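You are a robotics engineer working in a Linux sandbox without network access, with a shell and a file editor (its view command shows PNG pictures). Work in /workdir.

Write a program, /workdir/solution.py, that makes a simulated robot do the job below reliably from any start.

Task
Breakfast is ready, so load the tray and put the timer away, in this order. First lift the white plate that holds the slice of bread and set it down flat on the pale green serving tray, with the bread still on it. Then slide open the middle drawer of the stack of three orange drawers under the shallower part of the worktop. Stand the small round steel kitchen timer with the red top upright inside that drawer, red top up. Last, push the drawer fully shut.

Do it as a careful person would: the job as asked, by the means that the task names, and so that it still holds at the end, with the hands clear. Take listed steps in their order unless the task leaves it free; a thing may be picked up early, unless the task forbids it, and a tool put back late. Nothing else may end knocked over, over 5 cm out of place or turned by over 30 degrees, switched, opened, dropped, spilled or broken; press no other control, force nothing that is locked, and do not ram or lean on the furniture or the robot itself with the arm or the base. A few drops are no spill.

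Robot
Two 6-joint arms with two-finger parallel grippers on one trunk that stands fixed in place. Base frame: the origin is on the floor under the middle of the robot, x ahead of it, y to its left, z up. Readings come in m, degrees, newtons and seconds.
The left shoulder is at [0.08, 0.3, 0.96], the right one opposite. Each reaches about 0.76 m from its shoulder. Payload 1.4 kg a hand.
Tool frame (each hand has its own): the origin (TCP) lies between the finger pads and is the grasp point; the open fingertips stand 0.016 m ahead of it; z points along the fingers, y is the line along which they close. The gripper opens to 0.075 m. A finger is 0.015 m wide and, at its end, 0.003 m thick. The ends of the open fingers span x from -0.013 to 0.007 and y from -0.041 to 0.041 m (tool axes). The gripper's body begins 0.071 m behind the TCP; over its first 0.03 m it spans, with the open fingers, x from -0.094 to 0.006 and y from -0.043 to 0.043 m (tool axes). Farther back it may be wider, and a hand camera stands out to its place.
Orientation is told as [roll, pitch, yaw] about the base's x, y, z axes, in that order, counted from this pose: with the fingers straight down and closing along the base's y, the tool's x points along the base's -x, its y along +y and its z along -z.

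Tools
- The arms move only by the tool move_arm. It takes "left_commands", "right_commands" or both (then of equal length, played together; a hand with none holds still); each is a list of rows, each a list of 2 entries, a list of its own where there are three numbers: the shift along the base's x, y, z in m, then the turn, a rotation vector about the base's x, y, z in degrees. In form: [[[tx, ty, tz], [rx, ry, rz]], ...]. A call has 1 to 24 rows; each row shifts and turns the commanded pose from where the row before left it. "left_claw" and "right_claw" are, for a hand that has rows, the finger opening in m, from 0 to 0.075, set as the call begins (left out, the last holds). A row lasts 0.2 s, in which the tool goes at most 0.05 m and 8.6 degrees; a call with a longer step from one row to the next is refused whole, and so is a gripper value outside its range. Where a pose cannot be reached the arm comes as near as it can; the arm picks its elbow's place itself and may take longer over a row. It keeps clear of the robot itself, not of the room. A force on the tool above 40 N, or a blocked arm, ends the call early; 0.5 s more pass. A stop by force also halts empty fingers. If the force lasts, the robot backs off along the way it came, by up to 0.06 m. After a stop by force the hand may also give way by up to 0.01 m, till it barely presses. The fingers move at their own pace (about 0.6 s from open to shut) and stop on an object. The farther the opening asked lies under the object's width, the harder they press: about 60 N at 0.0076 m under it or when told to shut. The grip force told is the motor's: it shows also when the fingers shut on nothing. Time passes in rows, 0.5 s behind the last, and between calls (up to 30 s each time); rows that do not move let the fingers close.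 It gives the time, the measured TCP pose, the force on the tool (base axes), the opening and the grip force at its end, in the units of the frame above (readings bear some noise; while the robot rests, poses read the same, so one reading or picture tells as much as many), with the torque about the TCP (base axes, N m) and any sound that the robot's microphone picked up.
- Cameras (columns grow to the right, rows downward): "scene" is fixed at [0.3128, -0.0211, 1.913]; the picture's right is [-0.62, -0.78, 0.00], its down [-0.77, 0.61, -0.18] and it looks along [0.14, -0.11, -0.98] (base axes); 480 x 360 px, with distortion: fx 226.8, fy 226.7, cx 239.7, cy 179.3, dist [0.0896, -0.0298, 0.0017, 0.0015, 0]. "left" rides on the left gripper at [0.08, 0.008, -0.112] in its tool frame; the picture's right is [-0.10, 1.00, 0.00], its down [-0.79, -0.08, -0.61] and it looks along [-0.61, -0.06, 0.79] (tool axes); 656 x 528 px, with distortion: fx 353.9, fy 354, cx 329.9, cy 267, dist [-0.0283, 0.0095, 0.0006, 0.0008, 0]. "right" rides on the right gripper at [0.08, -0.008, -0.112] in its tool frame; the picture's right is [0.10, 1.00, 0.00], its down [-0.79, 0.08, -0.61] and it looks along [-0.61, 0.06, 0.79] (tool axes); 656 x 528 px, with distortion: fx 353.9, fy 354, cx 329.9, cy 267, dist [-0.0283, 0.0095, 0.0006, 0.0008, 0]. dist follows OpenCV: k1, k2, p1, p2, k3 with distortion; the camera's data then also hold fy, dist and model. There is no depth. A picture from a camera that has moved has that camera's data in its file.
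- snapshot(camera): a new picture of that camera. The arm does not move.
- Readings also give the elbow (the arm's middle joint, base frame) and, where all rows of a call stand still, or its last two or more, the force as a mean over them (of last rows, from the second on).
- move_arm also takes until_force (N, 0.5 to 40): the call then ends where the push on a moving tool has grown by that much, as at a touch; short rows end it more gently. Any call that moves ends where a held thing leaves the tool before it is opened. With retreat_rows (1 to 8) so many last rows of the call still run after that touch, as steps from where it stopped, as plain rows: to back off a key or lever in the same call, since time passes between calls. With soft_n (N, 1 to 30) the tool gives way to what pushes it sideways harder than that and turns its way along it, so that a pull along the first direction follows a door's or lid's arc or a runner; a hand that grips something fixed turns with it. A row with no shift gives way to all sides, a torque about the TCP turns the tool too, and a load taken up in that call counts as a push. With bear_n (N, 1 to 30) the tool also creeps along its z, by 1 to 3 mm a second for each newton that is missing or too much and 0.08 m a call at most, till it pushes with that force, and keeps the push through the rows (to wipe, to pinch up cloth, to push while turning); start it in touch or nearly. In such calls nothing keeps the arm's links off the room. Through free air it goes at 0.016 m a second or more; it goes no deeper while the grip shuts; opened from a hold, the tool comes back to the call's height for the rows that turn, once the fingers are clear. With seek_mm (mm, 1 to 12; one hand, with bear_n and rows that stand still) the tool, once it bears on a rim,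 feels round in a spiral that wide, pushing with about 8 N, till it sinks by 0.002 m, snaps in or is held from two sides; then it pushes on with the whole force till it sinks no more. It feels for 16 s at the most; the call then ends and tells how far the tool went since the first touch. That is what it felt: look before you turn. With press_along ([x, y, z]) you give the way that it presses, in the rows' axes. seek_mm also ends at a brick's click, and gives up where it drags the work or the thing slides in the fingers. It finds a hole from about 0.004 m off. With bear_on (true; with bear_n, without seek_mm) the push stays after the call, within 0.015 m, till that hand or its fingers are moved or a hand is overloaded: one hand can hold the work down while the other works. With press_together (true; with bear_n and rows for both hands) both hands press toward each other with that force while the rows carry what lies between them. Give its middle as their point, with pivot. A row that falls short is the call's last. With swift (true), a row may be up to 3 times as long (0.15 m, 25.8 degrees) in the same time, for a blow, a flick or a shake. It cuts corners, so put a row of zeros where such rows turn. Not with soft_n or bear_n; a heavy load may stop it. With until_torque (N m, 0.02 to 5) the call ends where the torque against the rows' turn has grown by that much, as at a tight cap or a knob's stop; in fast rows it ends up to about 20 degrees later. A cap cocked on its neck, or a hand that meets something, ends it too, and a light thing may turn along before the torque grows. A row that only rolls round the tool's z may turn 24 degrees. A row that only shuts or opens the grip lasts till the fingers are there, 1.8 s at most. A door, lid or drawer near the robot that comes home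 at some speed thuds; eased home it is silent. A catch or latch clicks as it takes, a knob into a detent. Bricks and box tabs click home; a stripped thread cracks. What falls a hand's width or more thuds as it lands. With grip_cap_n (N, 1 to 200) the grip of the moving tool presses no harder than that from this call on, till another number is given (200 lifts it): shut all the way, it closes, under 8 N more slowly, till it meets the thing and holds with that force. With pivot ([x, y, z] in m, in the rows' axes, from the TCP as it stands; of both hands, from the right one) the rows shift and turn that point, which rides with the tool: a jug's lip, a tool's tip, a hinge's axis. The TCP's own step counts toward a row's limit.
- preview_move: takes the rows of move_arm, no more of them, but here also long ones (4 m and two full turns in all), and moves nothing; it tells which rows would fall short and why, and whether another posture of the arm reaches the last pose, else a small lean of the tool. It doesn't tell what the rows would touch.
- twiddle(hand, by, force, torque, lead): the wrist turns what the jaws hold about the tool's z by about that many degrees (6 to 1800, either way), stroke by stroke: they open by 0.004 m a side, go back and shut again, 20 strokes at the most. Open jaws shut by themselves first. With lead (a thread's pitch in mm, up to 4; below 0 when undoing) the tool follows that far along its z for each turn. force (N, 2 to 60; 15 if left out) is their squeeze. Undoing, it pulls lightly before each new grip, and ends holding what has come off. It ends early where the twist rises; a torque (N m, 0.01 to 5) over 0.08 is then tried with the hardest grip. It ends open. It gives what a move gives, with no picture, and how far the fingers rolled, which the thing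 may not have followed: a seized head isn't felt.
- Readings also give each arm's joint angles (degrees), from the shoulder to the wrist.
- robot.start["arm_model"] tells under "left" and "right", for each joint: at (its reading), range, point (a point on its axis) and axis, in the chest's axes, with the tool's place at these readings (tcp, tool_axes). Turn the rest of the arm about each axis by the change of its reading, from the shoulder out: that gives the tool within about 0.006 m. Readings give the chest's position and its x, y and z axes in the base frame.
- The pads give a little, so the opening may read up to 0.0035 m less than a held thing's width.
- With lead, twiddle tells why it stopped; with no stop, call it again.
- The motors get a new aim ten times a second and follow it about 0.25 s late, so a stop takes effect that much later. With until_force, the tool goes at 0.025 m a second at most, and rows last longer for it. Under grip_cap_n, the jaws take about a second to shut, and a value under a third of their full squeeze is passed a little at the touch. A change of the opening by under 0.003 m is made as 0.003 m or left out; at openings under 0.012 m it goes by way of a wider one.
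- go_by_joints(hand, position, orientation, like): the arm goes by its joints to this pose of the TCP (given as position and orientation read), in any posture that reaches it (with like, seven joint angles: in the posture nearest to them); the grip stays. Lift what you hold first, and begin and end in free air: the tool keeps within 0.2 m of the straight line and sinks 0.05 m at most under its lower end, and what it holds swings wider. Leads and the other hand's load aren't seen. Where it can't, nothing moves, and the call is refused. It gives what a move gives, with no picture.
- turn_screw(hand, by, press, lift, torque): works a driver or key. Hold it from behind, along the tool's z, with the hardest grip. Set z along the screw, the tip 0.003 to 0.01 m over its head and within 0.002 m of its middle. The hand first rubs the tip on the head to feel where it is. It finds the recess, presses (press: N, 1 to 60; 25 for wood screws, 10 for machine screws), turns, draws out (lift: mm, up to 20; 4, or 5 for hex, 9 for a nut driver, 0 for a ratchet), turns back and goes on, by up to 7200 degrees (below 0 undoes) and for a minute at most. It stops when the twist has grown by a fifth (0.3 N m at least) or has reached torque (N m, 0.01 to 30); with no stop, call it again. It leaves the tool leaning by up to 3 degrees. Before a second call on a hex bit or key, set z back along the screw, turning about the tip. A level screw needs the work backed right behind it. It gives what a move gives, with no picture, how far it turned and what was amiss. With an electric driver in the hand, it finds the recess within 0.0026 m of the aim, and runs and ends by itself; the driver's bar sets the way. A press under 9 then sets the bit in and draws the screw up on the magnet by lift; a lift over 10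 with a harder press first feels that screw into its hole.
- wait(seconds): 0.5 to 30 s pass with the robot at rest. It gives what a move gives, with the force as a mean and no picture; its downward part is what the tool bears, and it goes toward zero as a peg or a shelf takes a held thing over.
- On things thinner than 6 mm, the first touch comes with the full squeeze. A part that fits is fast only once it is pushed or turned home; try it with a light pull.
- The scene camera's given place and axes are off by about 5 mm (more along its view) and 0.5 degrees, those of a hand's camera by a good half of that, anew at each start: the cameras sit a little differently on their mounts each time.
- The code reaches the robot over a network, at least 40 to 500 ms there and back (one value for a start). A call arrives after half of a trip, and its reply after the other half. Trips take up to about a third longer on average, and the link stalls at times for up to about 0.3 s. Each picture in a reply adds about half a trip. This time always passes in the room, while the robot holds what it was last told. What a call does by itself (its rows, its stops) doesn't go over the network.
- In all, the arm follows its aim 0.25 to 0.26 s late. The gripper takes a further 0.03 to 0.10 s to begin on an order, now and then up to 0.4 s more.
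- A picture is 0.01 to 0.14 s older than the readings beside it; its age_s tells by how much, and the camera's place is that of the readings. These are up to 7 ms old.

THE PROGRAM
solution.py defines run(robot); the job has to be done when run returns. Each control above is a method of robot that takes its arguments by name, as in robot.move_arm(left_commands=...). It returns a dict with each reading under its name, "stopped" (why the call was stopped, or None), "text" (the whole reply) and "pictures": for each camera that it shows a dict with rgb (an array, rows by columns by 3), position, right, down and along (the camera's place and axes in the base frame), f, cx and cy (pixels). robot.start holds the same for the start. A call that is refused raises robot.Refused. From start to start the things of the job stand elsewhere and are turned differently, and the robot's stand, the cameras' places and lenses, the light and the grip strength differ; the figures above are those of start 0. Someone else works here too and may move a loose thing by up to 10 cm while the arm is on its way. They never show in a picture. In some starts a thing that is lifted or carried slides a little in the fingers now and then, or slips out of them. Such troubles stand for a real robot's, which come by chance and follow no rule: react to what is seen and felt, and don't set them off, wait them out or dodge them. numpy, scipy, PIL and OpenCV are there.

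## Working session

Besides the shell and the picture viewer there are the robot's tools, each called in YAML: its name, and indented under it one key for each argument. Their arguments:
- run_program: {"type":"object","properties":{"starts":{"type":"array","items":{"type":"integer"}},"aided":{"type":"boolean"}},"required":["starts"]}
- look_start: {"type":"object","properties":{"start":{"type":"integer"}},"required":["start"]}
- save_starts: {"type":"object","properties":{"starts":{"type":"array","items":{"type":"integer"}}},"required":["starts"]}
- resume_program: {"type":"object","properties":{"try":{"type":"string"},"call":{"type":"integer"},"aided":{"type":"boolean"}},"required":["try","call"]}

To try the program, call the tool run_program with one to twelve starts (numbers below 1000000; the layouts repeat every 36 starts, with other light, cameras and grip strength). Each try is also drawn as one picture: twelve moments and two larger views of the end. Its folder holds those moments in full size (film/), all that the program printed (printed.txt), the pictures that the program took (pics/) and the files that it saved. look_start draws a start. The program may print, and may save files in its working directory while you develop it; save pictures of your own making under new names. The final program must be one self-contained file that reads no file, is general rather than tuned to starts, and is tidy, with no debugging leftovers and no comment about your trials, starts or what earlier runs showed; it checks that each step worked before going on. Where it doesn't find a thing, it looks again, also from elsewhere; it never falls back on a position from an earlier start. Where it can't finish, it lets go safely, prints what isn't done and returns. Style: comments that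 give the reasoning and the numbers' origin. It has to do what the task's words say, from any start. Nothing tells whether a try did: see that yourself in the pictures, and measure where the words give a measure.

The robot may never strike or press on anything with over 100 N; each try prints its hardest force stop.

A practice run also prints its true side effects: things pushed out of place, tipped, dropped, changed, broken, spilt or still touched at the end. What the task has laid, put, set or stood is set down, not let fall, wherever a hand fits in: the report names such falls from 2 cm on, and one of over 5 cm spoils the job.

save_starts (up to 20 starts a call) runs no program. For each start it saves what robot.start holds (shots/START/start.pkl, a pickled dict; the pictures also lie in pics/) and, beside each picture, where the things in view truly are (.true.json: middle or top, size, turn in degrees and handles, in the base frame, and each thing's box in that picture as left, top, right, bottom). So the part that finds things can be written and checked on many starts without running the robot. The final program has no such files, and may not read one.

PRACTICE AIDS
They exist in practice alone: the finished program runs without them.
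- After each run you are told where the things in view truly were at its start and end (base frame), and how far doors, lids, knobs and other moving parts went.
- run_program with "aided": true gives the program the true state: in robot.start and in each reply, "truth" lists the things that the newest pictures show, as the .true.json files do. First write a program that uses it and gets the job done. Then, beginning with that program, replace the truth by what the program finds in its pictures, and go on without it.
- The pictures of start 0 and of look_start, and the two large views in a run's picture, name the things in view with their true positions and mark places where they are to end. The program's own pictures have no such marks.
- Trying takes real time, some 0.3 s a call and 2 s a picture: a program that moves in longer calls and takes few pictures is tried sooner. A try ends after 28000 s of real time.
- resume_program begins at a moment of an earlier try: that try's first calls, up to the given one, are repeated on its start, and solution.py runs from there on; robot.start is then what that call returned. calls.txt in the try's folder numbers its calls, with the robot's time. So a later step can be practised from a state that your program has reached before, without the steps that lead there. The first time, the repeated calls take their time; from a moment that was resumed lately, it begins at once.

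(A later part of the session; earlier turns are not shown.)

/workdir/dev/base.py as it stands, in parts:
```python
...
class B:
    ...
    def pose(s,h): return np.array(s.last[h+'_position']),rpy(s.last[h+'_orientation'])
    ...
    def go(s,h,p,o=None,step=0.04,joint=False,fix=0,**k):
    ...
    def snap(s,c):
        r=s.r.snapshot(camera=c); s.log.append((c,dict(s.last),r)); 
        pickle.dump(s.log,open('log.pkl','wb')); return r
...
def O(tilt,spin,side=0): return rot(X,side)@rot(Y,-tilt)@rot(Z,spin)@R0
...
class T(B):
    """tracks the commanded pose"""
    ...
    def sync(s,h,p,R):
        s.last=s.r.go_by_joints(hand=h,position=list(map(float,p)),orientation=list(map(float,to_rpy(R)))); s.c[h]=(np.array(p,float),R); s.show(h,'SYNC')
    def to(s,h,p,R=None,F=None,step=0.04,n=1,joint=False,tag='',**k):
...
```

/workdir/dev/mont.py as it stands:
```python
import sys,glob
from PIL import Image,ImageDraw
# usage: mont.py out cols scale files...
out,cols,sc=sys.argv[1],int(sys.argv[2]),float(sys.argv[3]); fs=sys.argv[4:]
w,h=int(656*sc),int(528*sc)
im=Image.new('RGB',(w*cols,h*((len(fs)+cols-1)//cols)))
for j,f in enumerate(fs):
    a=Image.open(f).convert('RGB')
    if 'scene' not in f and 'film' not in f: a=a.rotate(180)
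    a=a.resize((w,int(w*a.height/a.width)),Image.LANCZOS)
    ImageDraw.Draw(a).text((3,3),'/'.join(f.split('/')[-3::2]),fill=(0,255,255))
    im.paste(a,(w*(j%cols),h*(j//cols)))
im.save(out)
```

run_program:
  starts: [0]
  aided: true

```text
start 0: the program ran to its end; ended at 27 s after 17 calls; force stops 0; side effects: none; picture: runs/015_start0/film.png
truly, at the start (base frame, m): side plate middle [0.7, -0.21, 0.924], turned -90.0 degrees; serving tray top [0.69, -0.5, 0.917], turned 6.0 degrees; linen drawer middle [0.863, 0.192, 0.535], slid to 0.0 (shut 0.0, open 0.4); kitchen timer middle [0.545, -0.11, 0.931], turned -90.0 degrees; dial middle [0.545, -0.11, 0.962], turned to 0.0 degrees (shut 0.0, open 355.0); slice of bread middle [0.699, -0.21, 0.927]; utensil drawer middle [0.707, -0.333, 0.767], slid to 0.0 (shut 0.0, open 0.4); disposal switch middle [0.68, 0.483, 0.77], turned to -7.0 degrees (shut -7.0, open 7.0); serving tray middle [0.69, -0.5, 0.923], turned 5.0 degrees
truly, at the end (base frame, m): side plate middle [0.7, -0.21, 0.924], turned -90.0 degrees; serving tray top [0.69, -0.5, 0.917], turned 6.0 degrees; linen drawer middle [0.859, 0.192, 0.535], slid to 0.0033 (shut 0.0, open 0.4); kitchen timer middle [0.545, -0.11, 0.931], turned -90.0 degrees; dial middle [0.545, -0.11, 0.962], turned to 0.0 degrees (shut 0.0, open 355.0); disposal switch middle [0.68, 0.483, 0.77], turned to -7.0 degrees (shut -7.0, open 7.0); slice of bread middle [0.699, -0.21, 0.927]; utensil drawer middle [0.707, -0.333, 0.767], slid to 0.0 (shut 0.0, open 0.4); cutlery drawer middle [0.866, 0.192, 0.767], slid to -0.0 (shut 0.0, open 0.4); serving tray middle [0.69, -0.5, 0.923], turned 5.0 degrees
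truly, parts that move: linen drawer slides from 0 (shut) to 400 (open) mm: 0 at the start, 0 to 3.3 on the way, 3.3 at the end; dial turns from 0 (shut) to 355 (open) degrees: 0 at the start, 0 to 0 on the way, 0 at the end; utensil drawer slides from 0 (shut) to 400 (open) mm: 0 at the start, 0 to 0 on the way, 0 at the end; disposal switch turns from -7 (shut) to 7 (open) degrees: -7 at the start, -7 to -7 on the way, -7 at the end; cutlery drawer slides from 0 (shut) to 400 (open) mm: 0 at the start, 0 to 0 on the way, -0 at the end
6672] o [62.5, -0.1, -90.1] F [-3.4, 0.5, 4.4] T [-0.04, -0.03, 0.05] w 0.075 0.1 stop  []
TO [0.628 0.25  0.661] t 5.7 p [0.6299, 0.2486, 0.6687] o [62.9, -0.1, -89.9] F [-2.7, 0.2, 2.1] T [-0.03, -0.12, 0.09] w 0.075 0.1 stop  []
   TIP [0.6612 0.2487 0.6948]
TO [0.688 0.25  0.661] t 8.6 p [0.6634, 0.2476, 0.657] o [60.8, 0.4, -89.7] F [1.9, 0.2, -2.0] T [0.0, 0.0, 0.04] w 0.075 0.1 stop stopped in row 11 (left hand): TOUCH []
   TIP [0.6957 0.2476 0.6819]
TO [0.662 0.248 0.657] t 10.2 p [0.6623, 0.2457, 0.6553] o [60.6, 0.2, -89.9] F [-2.0, 0.9, 5.7] T [0.05, 0.03, 0.07] w 0.075 0.0 stop  []
   PRESS [0.6946 0.2457 0.6801] [0.0, -0.0]
TO [0.662 0.248 0.657] t 11.7 p [0.6618, 0.2449, 0.6545] o [60.8, 0.0, -89.9] F [-1.9, 0.5, 5.9] T [-0.02, -0.05, -0.08] w 0.075 0.2 stop  []
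   PRESS [0.6941 0.245  0.6794] [0.0, -0.0]
TO [0.654 0.248 0.657] t 13.6 p [0.6565, 0.2455, 0.6543] o [61.5, -0.3, -90.0] F [3.4, -0.5, 1.6] T [-0.01, -0.06, 0.08] w 0.075 0.1 stop  []
   PULL [0.6885 0.2456 0.6796] [0.0008, -0.0] [-0.035  0.006 -0.045]
TO [0.646 0.248 0.657] t 15.4 p [0.6498, 0.2458, 0.6542] o [61.6, -0.3, -90.2] F [4.1, 1.0, 1.0] T [0.01, -0.09, 0.03] w 0.075 0.1 stop  []
   PULL [0.6817 0.2458 0.6796] [0.002, -0.0] [-0.036  0.006 -0.044]
TO [0.638 0.248 0.657] t 17.3 p [0.6418, 0.2462, 0.6542] o [61.5, -0.3, -90.2] F [4.6, 1.0, 1.4] T [-0.06, -0.1, -0.06] w 0.075 0.6 stop  []
   PULL [0.6738 0.2462 0.6795] [0.0033, -0.0] [-0.035  0.005 -0.043]
TO [0.63  0.248 0.657] t 19.2 p [0.6038, 0.2503, 0.6152] o [53.0, 0.5, -89.9] F [0.4, 0.8, 1.1] T [0.04, -0.08, -0.02] w 0.075 0.1 stop  []
   PULL [0.6391 0.2502 0.6355] [0.0033, -0.0] [-0.005  0.001 -0.003]
TO [0.622 0.248 0.657] t 21.0 p [0.5905, 0.2517, 0.6075] o [51.4, 0.8, -90.0] F [1.8, 0.0, -1.2] T [0.03, 0.04, 0.02] w 0.075 0.1 stop  []
   PULL [0.6264 0.2514 0.6268] [0.0033, -0.0] [ 0.001 -0.     0.005]
TO [0.614 0.248 0.657] t 22.9 p [0.5797, 0.2523, 0.6037] o [50.9, 0.8, -90.1] F [2.4, -0.9, -3.9] T [0.01, 0.05, -0.05] w 0.075 0.0 stop  []
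   PULL [0.6158 0.252  0.6227] [0.0033, -0.0] [ 0.004 -0.001  0.01 ]
TO [0.606 0.248 0.657] t 24.7 p [0.5713, 0.2516, 0.6024] o [50.8, 0.8, -90.4] F [1.4, 0.8, -3.4] T [0.04, 0.1, -0.06] w 0.075 0.0 stop  []
   PULL [0.6074 0.2511 0.6213] [0.0033, -0.0] [0.005 0.    0.012]
TO [0.598 0.248 0.657] t 26.6 p [0.5627, 0.2514, 0.6029] o [50.8, 0.8, -90.5] F [1.1, 1.5, -2.7] T [-0.02, 0.05, -0.05] w 0.075 0.1 stop  []
   PULL [0.5988 0.2508 0.6218] [0.0033, -0.0] [0.006 0.    0.013]
```

```bash
cd /workdir/dev; cat > e3.py <<'E'
def run(robot):
    b=T(robot)
    L='left'
    def dr(): return [t['now'] for t in b.last['truth'] if t['name'] in('linen drawer','cutlery drawer')]
    R=O(62,-90); w=0.075
    def tip(): 
        p,Rr=b.pose(L); return (p+0.016*Rr[:,2]+w/2*Rr[:,1]).round(4)
    def st(s): print('   ',s,tip(),dr(),(b.c[L][0]-b.pose(L)[0]).round(3),b.last['left_orientation'],b.last['left_wrist_force'],b.last['stopped'] if 'blocked' in str(b.last['stopped']) else '')
    off=0.016*R[:,2]+w/2*R[:,1]
    b.go(L,[0.58,0.25,0.70],R,claw=w,joint=True)
    z=0.687
    b.sync(L,np.array([0.63,0.25,z])-off,R)
    b.to(L,np.array([0.66,0.25,z])-off,step=0.02); st('TIP')
    for N in (6,7,7):
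        b.to(L,np.array([0.72,0.25,z])-off,R,step=0.005,until_force=12); st('IN')
        p=tip()-[0.001,0,0]; p[2]=0.683; p=p-off
        b.to(L,p,R,F=[0,0,-N],n=6,joint=True); st('PRESS')
        for i in range(2):
            p=p-[0.007,0,0]
            b.to(L,p,R,F=[0,0,-N],n=6); st('PULL')
        p=tip(); p[2]=z
        b.to(L,p-off,R,n=4,joint=True); st('UNLOAD')
    b.to(L,np.array([0.72,0.25,z])-off,R,step=0.005,until_force=12); st('IN')
    p=tip()-[0.001,0,0]; p[2]=0.68; p=p-off
    b.to(L,p,R,F=[0,0,-3],n=6,joint=True); st('PRESS')
    b.snap(L)
    for i in range(10):
        p=p-[0.02,0,0]
        b.to(L,p,R,F=[0,0,-3],n=4); st('PULL')
    b.snap(L); b.snap('scene')
E
cat base.py e3.py > ../solution.py
```

```text
(no output)
```

run_program:
  starts: [0]
  aided: true

```text
start 0: the program crashed; ended at 52 s after 30 calls; force stops 0; side effects: linen drawer is still touched; picture: runs/016_start0/film.png
truly, at the start (base frame, m): side plate middle [0.7, -0.21, 0.924], turned -90.0 degrees; serving tray top [0.69, -0.5, 0.917], turned 6.0 degrees; linen drawer middle [0.863, 0.192, 0.535], slid to 0.0 (shut 0.0, open 0.4); kitchen timer middle [0.545, -0.11, 0.931], turned -90.0 degrees; dial middle [0.545, -0.11, 0.962], turned to 0.0 degrees (shut 0.0, open 355.0); slice of bread middle [0.699, -0.21, 0.927]; utensil drawer middle [0.707, -0.333, 0.767], slid to 0.0 (shut 0.0, open 0.4); disposal switch middle [0.68, 0.483, 0.77], turned to -7.0 degrees (shut -7.0, open 7.0); serving tray middle [0.69, -0.5, 0.923], turned 5.0 degrees
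truly, at the end (base frame, m): side plate middle [0.7, -0.21, 0.924], turned -90.0 degrees; serving tray top [0.69, -0.5, 0.917], turned 6.0 degrees; linen drawer middle [0.677, 0.192, 0.535], slid to 0.1855 (shut 0.0, open 0.4); kitchen timer middle [0.545, -0.11, 0.931], turned -90.0 degrees; inside of the linen drawer top [0.724, 0.192, 0.449], turned -90.0 degrees; dial middle [0.545, -0.11, 0.962], turned to 0.0 degrees (shut 0.0, open 355.0); tea towel middle [0.715, 0.194, 0.452], its own corners [[0.548, 0.308, 0.45], [0.549, 0.303, 0.452], [0.556, 0.304, 0.453], [0.561, 0.304, 0.455]], 26% lying open; slice of bread middle [0.699, -0.21, 0.927]; disposal switch middle [0.68, 0.483, 0.77], turned to -7.0 degrees (shut -7.0, open 7.0); utensil drawer middle [0.707, -0.333, 0.767], slid to 0.0 (shut 0.0, open 0.4); serving tray middle [0.69, -0.5, 0.923], turned 5.0 degrees; cutlery drawer middle [0.866, 0.192, 0.767], slid to -0.0 (shut 0.0, open 0.4)
truly, parts that move: linen drawer slides from 0 (shut) to 400 (open) mm: 0 at the start, 0 to 185.5 on the way, 185.5 at the end; dial turns from 0 (shut) to 355 (open) degrees: 0 at the start, 0 to 0 on the way, 0 at the end; utensil drawer slides from 0 (shut) to 400 (open) mm: 0 at the start, 0 to 0 on the way, 0 at the end; disposal switch turns from -7 (shut) to 7 (open) degrees: -7 at the start, -7 to -7 on the way, -7 at the end; cutlery drawer slides from 0 (shut) to 400 (open) mm: 0 at the start, 0 to 0 on the way, -0 at the end
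.2, -1.4] 
TO [0.604 0.242 0.654] t 43.2 p [0.6081, 0.2381, 0.6484] o [60.2, -0.3, -91.2] F [3.4, 0.5, -0.8] T [0.0, 0.07, -0.06] w 0.075 0.0 stop  ['stops so far: 4']
    PULL [0.6406 0.2375 0.673 ] [0.0678, -0.0] [-0.022  0.006 -0.02 ] [60.2, -0.3, -91.2] [3.4, 0.5, -0.8] 
TO [0.584 0.242 0.654] t 44.7 p [0.588, 0.2382, 0.6481] o [60.4, -0.4, -91.2] F [4.9, -0.2, -2.0] T [0.04, 0.13, -0.05] w 0.075 0.2 stop  ['stops so far: 4']
    PULL [0.6204 0.2377 0.6728] [0.0877, -0.0] [-0.021  0.006 -0.018] [60.4, -0.4, -91.2] [4.9, -0.2, -2.0] 
TO [0.564 0.242 0.654] t 46.1 p [0.5683, 0.2377, 0.648] o [60.2, -0.4, -91.1] F [4.8, 0.6, -1.3] T [0.04, 0.2, -0.09] w 0.075 0.2 stop  ['stops so far: 4']
    PULL [0.6008 0.2372 0.6726] [0.1074, -0.0] [-0.021  0.007 -0.017] [60.2, -0.4, -91.1] [4.8, 0.6, -1.3] 
TO [0.544 0.242 0.654] t 47.6 p [0.5478, 0.2379, 0.6478] o [60.3, -0.2, -91.1] F [3.4, 0.6, -0.5] T [-0.05, 0.13, -0.1] w 0.075 0.1 stop  ['stops so far: 4']
    PULL [0.5803 0.2374 0.6724] [0.1275, -0.0] [-0.02   0.006 -0.016] [60.3, -0.2, -91.1] [3.4, 0.6, -0.5] 
TO [0.524 0.242 0.654] t 49.0 p [0.5284, 0.2378, 0.6478] o [60.2, -0.2, -91.0] F [3.3, 0.5, -1.6] T [0.01, 0.1, -0.11] w 0.075 0.2 stop  ['stops so far: 4']
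    PULL [0.5609 0.2373 0.6724] [0.1468, -0.0] [-0.02   0.007 -0.014] [60.2, -0.2, -91.0] [3.3, 0.5, -1.6] 
TO [0.504 0.242 0.654] t 50.5 p [0.5081, 0.238, 0.6474] o [59.8, -0.2, -90.9] F [3.9, 0.5, -0.2] T [0.05, 0.15, -0.11] w 0.075 0.2 stop  ['stops so far: 4']
    PULL [0.5408 0.2376 0.6718] [0.1659, -0.0] [-0.019  0.006 -0.013] [59.8, -0.2, -90.9] [3.9, 0.5, -0.2] 
TO [0.484 0.242 0.654] t 52.0 p [0.4871, 0.2381, 0.647] o [59.2, -0.1, -91.1] F [3.9, -0.1, 2.1] T [0.07, 0.17, -0.09] w 0.075 0.0 stop  ['stops so far: 4']
    PULL [0.52   0.2375 0.671 ] [0.1855, -0.0] [-0.017  0.006 -0.011] [59.2, -0.1, -91.1] [3.9, -0.1, 2.1] 
Traceback (most recent call last):
  File "solution.py", line 136, in run
    b.to(L,p,R,F=[0,0,-3],n=4); st('PULL')
    ~~~~^^^^^^^^^^^^^^^^^^^^^^
  File "solution.py", line 93, in to
    assert margin(h,p,R)>0,(p,ik(h,p,R))
           ^^^^^^^^^^^^^^^
AssertionError: (array([0.46356765, 0.2417    , 0.65440101]), array([-21.7574104 ,  78.50808137, 130.50242811, -89.21967861,
        19.1043028 ,  79.38750997]))
```

```bash
cd /workdir; d=$(ls -d runs/* | tail -1); echo $d; grep "^   " $d/printed.txt | cut -c1-300;  python3 dev/mont.py pics/a.png 3 1 $(ls $d/pics/*left.png | sed -n '2,8p') $(ls $d/pics/*scene.png | tail -1)
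```

```text
runs/016_start0
    TIP [0.661  0.2493 0.6949] [0.0, 0.0] [-0.001  0.001 -0.007] [62.9, -0.3, -89.6] [-2.6, 0.4, 0.7] 
    IN [0.6954 0.2478 0.6819] [0.0, -0.0] [0.    0.002 0.004] [60.7, 0.2, -89.7] [1.1, 0.4, -1.2] 
    PRESS [0.6941 0.2461 0.6788] [-0.0, -0.0] [-0.039  0.007 -0.055] [60.5, 0.0, -89.5] [-3.1, 0.8, 8.8] 
    PULL [0.6902 0.2463 0.6794] [0.0003, -0.0] [-0.042  0.007 -0.054] [61.2, -0.3, -89.6] [5.1, -1.4, 1.3] 
    PULL [0.6838 0.2464 0.6789] [0.0012, -0.0] [-0.042  0.006 -0.053] [61.3, -0.3, -89.8] [3.6, -0.7, 1.9] 
    UNLOAD [0.6847 0.2471 0.6814] [0.0013, -0.0] [-0.001 -0.     0.005] [61.4, -0.1, -89.5] [4.6, -1.1, -1.6] 
    IN [0.6965 0.2454 0.6827] [0.0011, -0.0] [-0.     0.002  0.004] [60.7, 0.2, -89.3] [1.2, -0.8, -0.5] 
    PRESS [0.695  0.2425 0.6778] [0.0011, -0.0] [-0.046  0.009 -0.063] [59.9, 0.1, -89.9] [-3.3, 1.0, 9.6] 
    PULL [0.6929 0.242  0.6834] [0.0052, 0.0] [0. 0. 0.] [61.8, -0.1, -90.2] [-0.5, 0.3, 0.2] stopped in row 6 (left hand): the arm was blocked (hand on something outside); the commanded pose is now the measured one
    PULL [0.6852 0.2436 0.6847] [0.0063, 0.0] [0. 0. 0.] [63.0, -0.3, -90.5] [-2.0, 0.3, 1.6] stopped in row 6 (left hand): the arm was blocked (hand on something outside); the commanded pose is now the measured one
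    UNLOAD [0.6839 0.2436 0.6816] [0.0063, 0.0] [0.001 0.    0.005] [61.8, -0.2, -90.2] [2.2, -0.8, -3.8] 
    IN [0.6954 0.2435 0.683 ] [0.0057, 0.0] [-0.     0.002  0.003] [60.8, 0.0, -90.1] [1.3, -0.6, -0.3] 
    PRESS [0.6931 0.2418 0.6767] [0.0057, 0.0] [-0.045  0.008 -0.062] [60.1, 0.0, -90.4] [-0.9, 0.3, 8.4] 
    PULL [0.6926 0.2416 0.6827] [0.0086, 0.0] [0. 0. 0.] [61.8, 0.0, -90.5] [0.1, 0.2, -0.7] stopped in row 6 (left hand): the arm was blocked (hand on something outside); the commanded pose is now the measured one
    PULL [0.6867 0.2413 0.6863] [0.0146, 0.0] [0. 0. 0.] [63.7, -0.3, -90.9] [0.5, 0.1, -0.6] stopped in row 6 (left hand): the arm was blocked (hand on something outside); the commanded pose is now the measured one
    UNLOAD [0.6843 0.2419 0.6802] [0.0146, 0.0] [ 0.003 -0.001  0.006] [61.3, -0.1, -90.3] [-0.1, 0.6, -1.5] 
    IN [0.6963 0.2417 0.6829] [0.0146, -0.0] [-0.     0.002  0.003] [60.5, 0.5, -89.7] [3.3, -1.5, -4.4] 
    PRESS [0.6952 0.2398 0.6725] [0.0146, -0.0] [-0.018  0.004 -0.024] [59.2, 0.2, -90.1] [-1.3, 0.1, 4.9] 
    PULL [0.6799 0.2385 0.6737] [0.0289, -0.0] [-0.022  0.005 -0.023] [60.6, -0.3, -90.7] [5.3, -1.2, -1.0] 
    PULL [0.6604 0.2377 0.6735] [0.048, -0.0] [-0.022  0.006 -0.021] [60.4, -0.3, -91.1] [4.1, 0.2, -1.4] 
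    PULL [0.6406 0.2375 0.673 ] [0.0678, -0.0] [-0.022  0.006 -0.02 ] [60.2, -0.3, -91.2] [3.4, 0.5, -0.8] 
    PULL [0.6204 0.2377 0.6728] [0.0877, -0.0] [-0.021  0.006 -0.018] [60.4, -0.4, -91.2] [4.9, -0.2, -2.0] 
    PULL [0.6008 0.2372 0.6726] [0.1074, -0.0] [-0.021  0.007 -0.017] [60.2, -0.4, -91.1] [4.8, 0.6, -1.3] 
    PULL [0.5803 0.2374 0.6724] [0.1275, -0.0] [-0.02   0.006 -0.016] [60.3, -0.2, -91.1] [3.4, 0.6, -0.5] 
    PULL [0.5609 0.2373 0.6724] [0.1468, -0.0] [-0.02   0.007 -0.014] [60.2, -0.2, -91.0] [3.3, 0.5, -1.6] 
    PULL [0.5408 0.2376 0.6718] [0.1659, -0.0] [-0.019  0.006 -0.013] [59.8, -0.2, -90.9] [3.9, 0.5, -0.2] 
    PULL [0.52   0.2375 0.671 ] [0.1855, -0.0] [-0.017  0.006 -0.011] [59.2, -0.1, -91.1] [3.9, -0.1, 2.1] 
    b.to(L,p,R,F=[0,0,-3],n=4); st('PULL')
    ~~~~^^^^^^^^^^^^^^^^^^^^^^
    assert margin(h,p,R)>0,(p,ik(h,p,R))
           ^^^^^^^^^^^^^^^
        19.1043028 ,  79.38750997]))
```

View /workdir/pics/a.png

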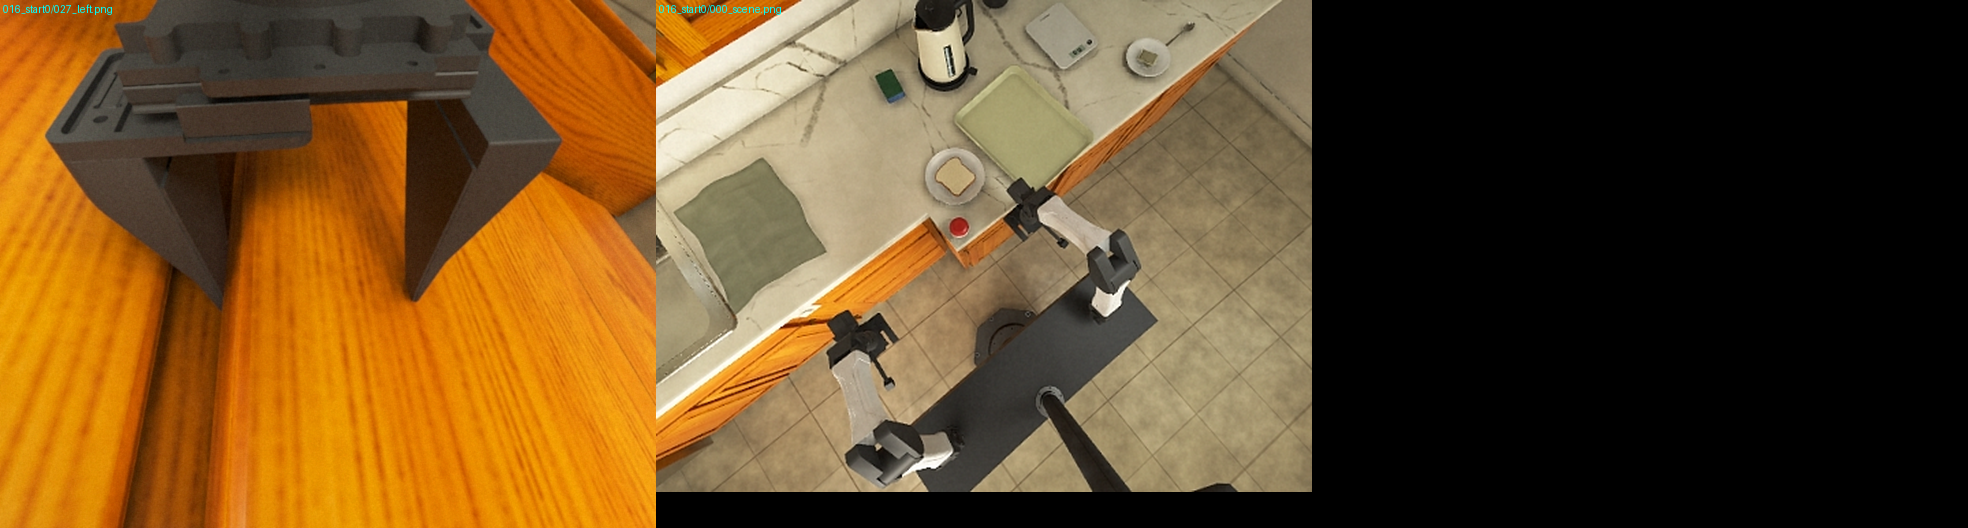

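```bash
cd /workdir; ls; ls dev runs; cat dev/base.py; cat dev/e3.py
```

```text
dev
pics
runs
shots
solution.py
start0
tab.py
dev:
an4.py
an5.py
base.py
e1.py
e2.py
e3.py
e4.py
mont.py
plot.py

runs:
002_start1
004_start0
005_start0
006_start0
007_start0
008_start0
009_start0
010_start0
011_start0
012_start0
012_start2
012_start5
013_start0
014_start0
015_start0
016_start0
import numpy as np, json, pickle, cv2
from scipy.spatial.transform import Rotation as Rot
R0=np.diag([-1.,1,-1])
def rpy(o): return Rot.from_euler('xyz',o,degrees=True).as_matrix()@R0
def to_rpy(R): return Rot.from_matrix(R@R0).as_euler('xyz',degrees=True)
def rot(axis,deg): return Rot.from_rotvec(np.array(axis,float)*deg,degrees=True).as_matrix()
SIDE={'left':1,'right':-1}
L1,L2,L3,L4,OFF,BEND=0.264,0.2523,0.074,0.1662,0.0442,13.75
def ik(h,p,R):
    """q = yaw (ccw), shoulder, elbow, wrist pitch, wrist yaw(0 straight), roll"""
    z=R[:,2]; W=np.array(p)-L4*z-OFF*R[:,0]
    d=W-np.array([0.06,0.3*SIDE[h],0.96])
    a=np.arctan2(d[1],d[0]); e=np.array([np.cos(a),np.sin(a),0]); n=np.array([-e[1],e[0],0])
    s=np.arctan2(z@e,z[2])
    if s<-np.pi/4: s+=2*np.pi
    wy=np.arcsin(np.clip(z@n,-1,1))
    r=d@e-0.02-L3*np.sin(s); v=d[2]-L3*np.cos(s)
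    D=np.hypot(r,v)
    c=(D*D-L1*L1-L2*L2)/(2*L1*L2)
    if abs(c)>1: return None
    b=np.arccos(c)
    q2=np.arctan2(r,v)-np.arctan2(L2*np.sin(b),L1+L2*np.cos(b))
    q4=b+np.radians(BEND); q5=s-q2-q4
    x0=np.cos(s)*e-np.sin(s)*np.array([0,0,1.]); y0=np.cross(z,x0)
    roll=np.arctan2(R[:,0]@y0,R[:,0]@x0)
    return np.degrees([a,q2,q4,q5,wy,roll])
def fk(h,q,links=False):
    a,q2,q4,q5,wy,roll=np.radians(q)
    e=np.array([np.cos(a),np.sin(a),0]); n=np.array([-e[1],e[0],0]); up=np.array([0,0,1.])
    dirn=lambda t: np.sin(t)*e+np.cos(t)*up
    S=np.array([0.06,0.3*SIDE[h],0.96])+0.02*e
    E=S+L1*dirn(q2); J=E+L2*dirn(q2+q4-np.radians(BEND)); s=q2+q4+q5
    W=J+L3*dirn(s); z=np.cos(wy)*dirn(s)+np.sin(wy)*n
    x0=dirn(s+np.pi/2); y0=np.cross(z,x0); x=np.cos(roll)*x0+np.sin(roll)*y0
    R=np.column_stack([x,np.cross(z,x),z]); p=W+L4*z+OFF*x
    return (p,R,(S,E,J,W)) if links else (p,R)
LO=np.array([-140,-88,14,-88,-88,-118]); HI=np.array([140,118,175,88,88,118])
def margin(h,p,R):
    q=ik(h,p,R)
    return -99 if q is None else min((q-LO).min(),(HI-q).min())
class B:
    def __init__(s,robot):
        s.r=robot; s.last=robot.start; s.n=0; s.log=[]
    def pose(s,h): return np.array(s.last[h+'_position']),rpy(s.last[h+'_orientation'])
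    def show(s,h,tag=''):
        l=s.last
        extra=[x for x in l['text'].split('\n') if not x.startswith(('t:','left_','right_','chest','left joints allow','right joints allow'))]
        print(tag,'t',l['t'],'p',l[h+'_position'],'o',l[h+'_orientation'],'F',l[h+'_wrist_force'],'T',l[h+'_torque'],'w',l[h+'_width'],l[h+'_grasp_force'],'stop',(l['stopped'] or '').replace('the force on the tool changed by as much as was asked; the commanded pose now lies on the row\'s line, as far along as the tool got','TOUCH'),[e[:150] for e in extra if e!=l['stopped']])
    def rows(s,h,rows,claw=None,**k):
        if claw is not None: k[h+'_claw']=claw
        for i in range(0,len(rows),24):
            s.last=s.r.move_arm(**{h+'_commands':[[list(map(float,a)),list(map(float,b))] for a,b in rows[i:i+24]]},**k)
            if s.last['stopped']: break
    def go(s,h,p,o=None,step=0.04,joint=False,fix=0,**k):
        p0,Ra=s.pose(h); Rb=Ra if o is None else (o if np.shape(o)==(3,3) else rpy(o)); p=np.array(p,float)
        if margin(h,p,Rb)<0: print('UNREACHABLE',p,o,ik(h,p,Rb)); return
        rv=Rot.from_matrix(Rb@Ra.T).as_rotvec(degrees=True)
        n=int(max(1,np.ceil(np.linalg.norm(p-p0)/step),np.ceil(np.linalg.norm(rv)/8)))
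        rows=[[(p-p0)/n,rv/n]]*n
        if joint:
            qa,qb=ik(h,p0,Ra),ik(h,p,Rb)
            while True:
                P=[fk(h,qa+(qb-qa)*t) for t in np.linspace(0,1,n+1)]
                rows=[[b[0]-a[0],Rot.from_matrix(b[1]@a[1].T).as_rotvec(degrees=True)] for a,b in zip(P,P[1:])]
                if max(np.linalg.norm(r[0]) for r in rows)<=step and max(np.linalg.norm(r[1]) for r in rows)<=8: break
                n+=1
        s.rows(h,rows,**k)
        s.show(h,f'GO {h} {np.round(p,3)} {np.round(to_rpy(Rb))}')
        if fix: s.go(h,p,Rb,fix=fix-1)
    def shift(s,h,d,n=1,rv=(0,0,0),**k):
        s.rows(h,[[np.array(d)/n,np.array(rv)/n]]*n,**k); s.show(h,f'SH {np.round(d,4)}')
    def snap(s,c):
        r=s.r.snapshot(camera=c); s.log.append((c,dict(s.last),r)); 
        pickle.dump(s.log,open('log.pkl','wb')); return r
X,Y,Z=np.eye(3)
def O(tilt,spin,side=0): return rot(X,side)@rot(Y,-tilt)@rot(Z,spin)@R0
KJ=np.array([80,80,80,10,10,10.])
def jac(h,q,tip=0.016):
    p,R=fk(h,q); p=p+tip*R[:,2]; J=np.zeros((3,6))
    for j in range(6):
        d=np.zeros(6); d[j]=1e-3; p2,R2=fk(h,q+d); J[:,j]=(p2+tip*R2[:,2]-p)/np.radians(1e-3)
    return J
def loaded(h,p,R,F):
    q=ik(h,p,R); return q+np.degrees(jac(h,q).T@np.array(F,float)/KJ)
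class T(B):
    """tracks the commanded pose"""
    def __init__(s,robot):
        super().__init__(robot); s.c={h:s.pose(h) for h in SIDE}
    def sync(s,h,p,R):
        s.last=s.r.go_by_joints(hand=h,position=list(map(float,p)),orientation=list(map(float,to_rpy(R)))); s.c[h]=(np.array(p,float),R); s.show(h,'SYNC')
    def to(s,h,p,R=None,F=None,step=0.04,n=1,joint=False,tag='',**k):
        p0,Ra=s.c[h]; R=Ra if R is None else R; p=np.array(p,float); want=p
        assert margin(h,p,R)>0,(p,ik(h,p,R))
        if F is not None:
            q=loaded(h,p,R,F); p,R=fk(h,q)
            if min((q-LO).min(),(HI-q).min())<0: print('LIMIT',q)
        qa,qb=ik(h,p0,Ra),ik(h,p,R); rv=Rot.from_matrix(R@Ra.T).as_rotvec(degrees=True)
        while True:
            P=[fk(h,qa+(qb-qa)*t) if joint else (p0+(p-p0)*t,rot(rv,t)@Ra) for t in np.linspace(0,1,n+1)]
            rows=[[b[0]-a[0],Rot.from_matrix(b[1]@a[1].T).as_rotvec(degrees=True)] for a,b in zip(P,P[1:])]
            if max(np.linalg.norm(r[0]) for r in rows)<=step and max(np.linalg.norm(r[1]) for r in rows)<=8: break
            n+=1
        s.rows(h,rows,**k); s.c[h]=(p,R); st=s.last['stopped']
        if st and 'measured one' in st: s.c[h]=s.pose(h)
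        elif st and "row's line" in st:
            d=p-p0; t=(s.pose(h)[0]-p0)@d/(d@d); s.c[h]=(p0+t*d,rot(rv,np.clip(t,0,1))@Ra)
        s.show(h,f'{tag or "TO"} {np.round(want,3)}')
def run(robot):
    b=T(robot)
    L='left'
    def dr(): return [t['now'] for t in b.last['truth'] if t['name'] in('linen drawer','cutlery drawer')]
    R=O(62,-90); w=0.075
    def tip(): 
        p,Rr=b.pose(L); return (p+0.016*Rr[:,2]+w/2*Rr[:,1]).round(4)
    def st(s): print('   ',s,tip(),dr(),(b.c[L][0]-b.pose(L)[0]).round(3),b.last['left_orientation'],b.last['left_wrist_force'],b.last['stopped'] if 'blocked' in str(b.last['stopped']) else '')
    off=0.016*R[:,2]+w/2*R[:,1]
    b.go(L,[0.58,0.25,0.70],R,claw=w,joint=True)
    z=0.687
    b.sync(L,np.array([0.63,0.25,z])-off,R)
    b.to(L,np.array([0.66,0.25,z])-off,step=0.02); st('TIP')
    for N in (6,7,7):
        b.to(L,np.array([0.72,0.25,z])-off,R,step=0.005,until_force=12); st('IN')
        p=tip()-[0.001,0,0]; p[2]=0.683; p=p-off
        b.to(L,p,R,F=[0,0,-N],n=6,joint=True); st('PRESS')
        for i in range(2):
            p=p-[0.007,0,0]
            b.to(L,p,R,F=[0,0,-N],n=6); st('PULL')
        p=tip(); p[2]=z
        b.to(L,p-off,R,n=4,joint=True); st('UNLOAD')
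    b.to(L,np.array([0.72,0.25,z])-off,R,step=0.005,until_force=12); st('IN')
    p=tip()-[0.001,0,0]; p[2]=0.68; p=p-off
    b.to(L,p,R,F=[0,0,-3],n=6,joint=True); st('PRESS')
    b.snap(L)
    for i in range(10):
        p=p-[0.02,0,0]
        b.to(L,p,R,F=[0,0,-3],n=4); st('PULL')
    b.snap(L); b.snap('scene')
```

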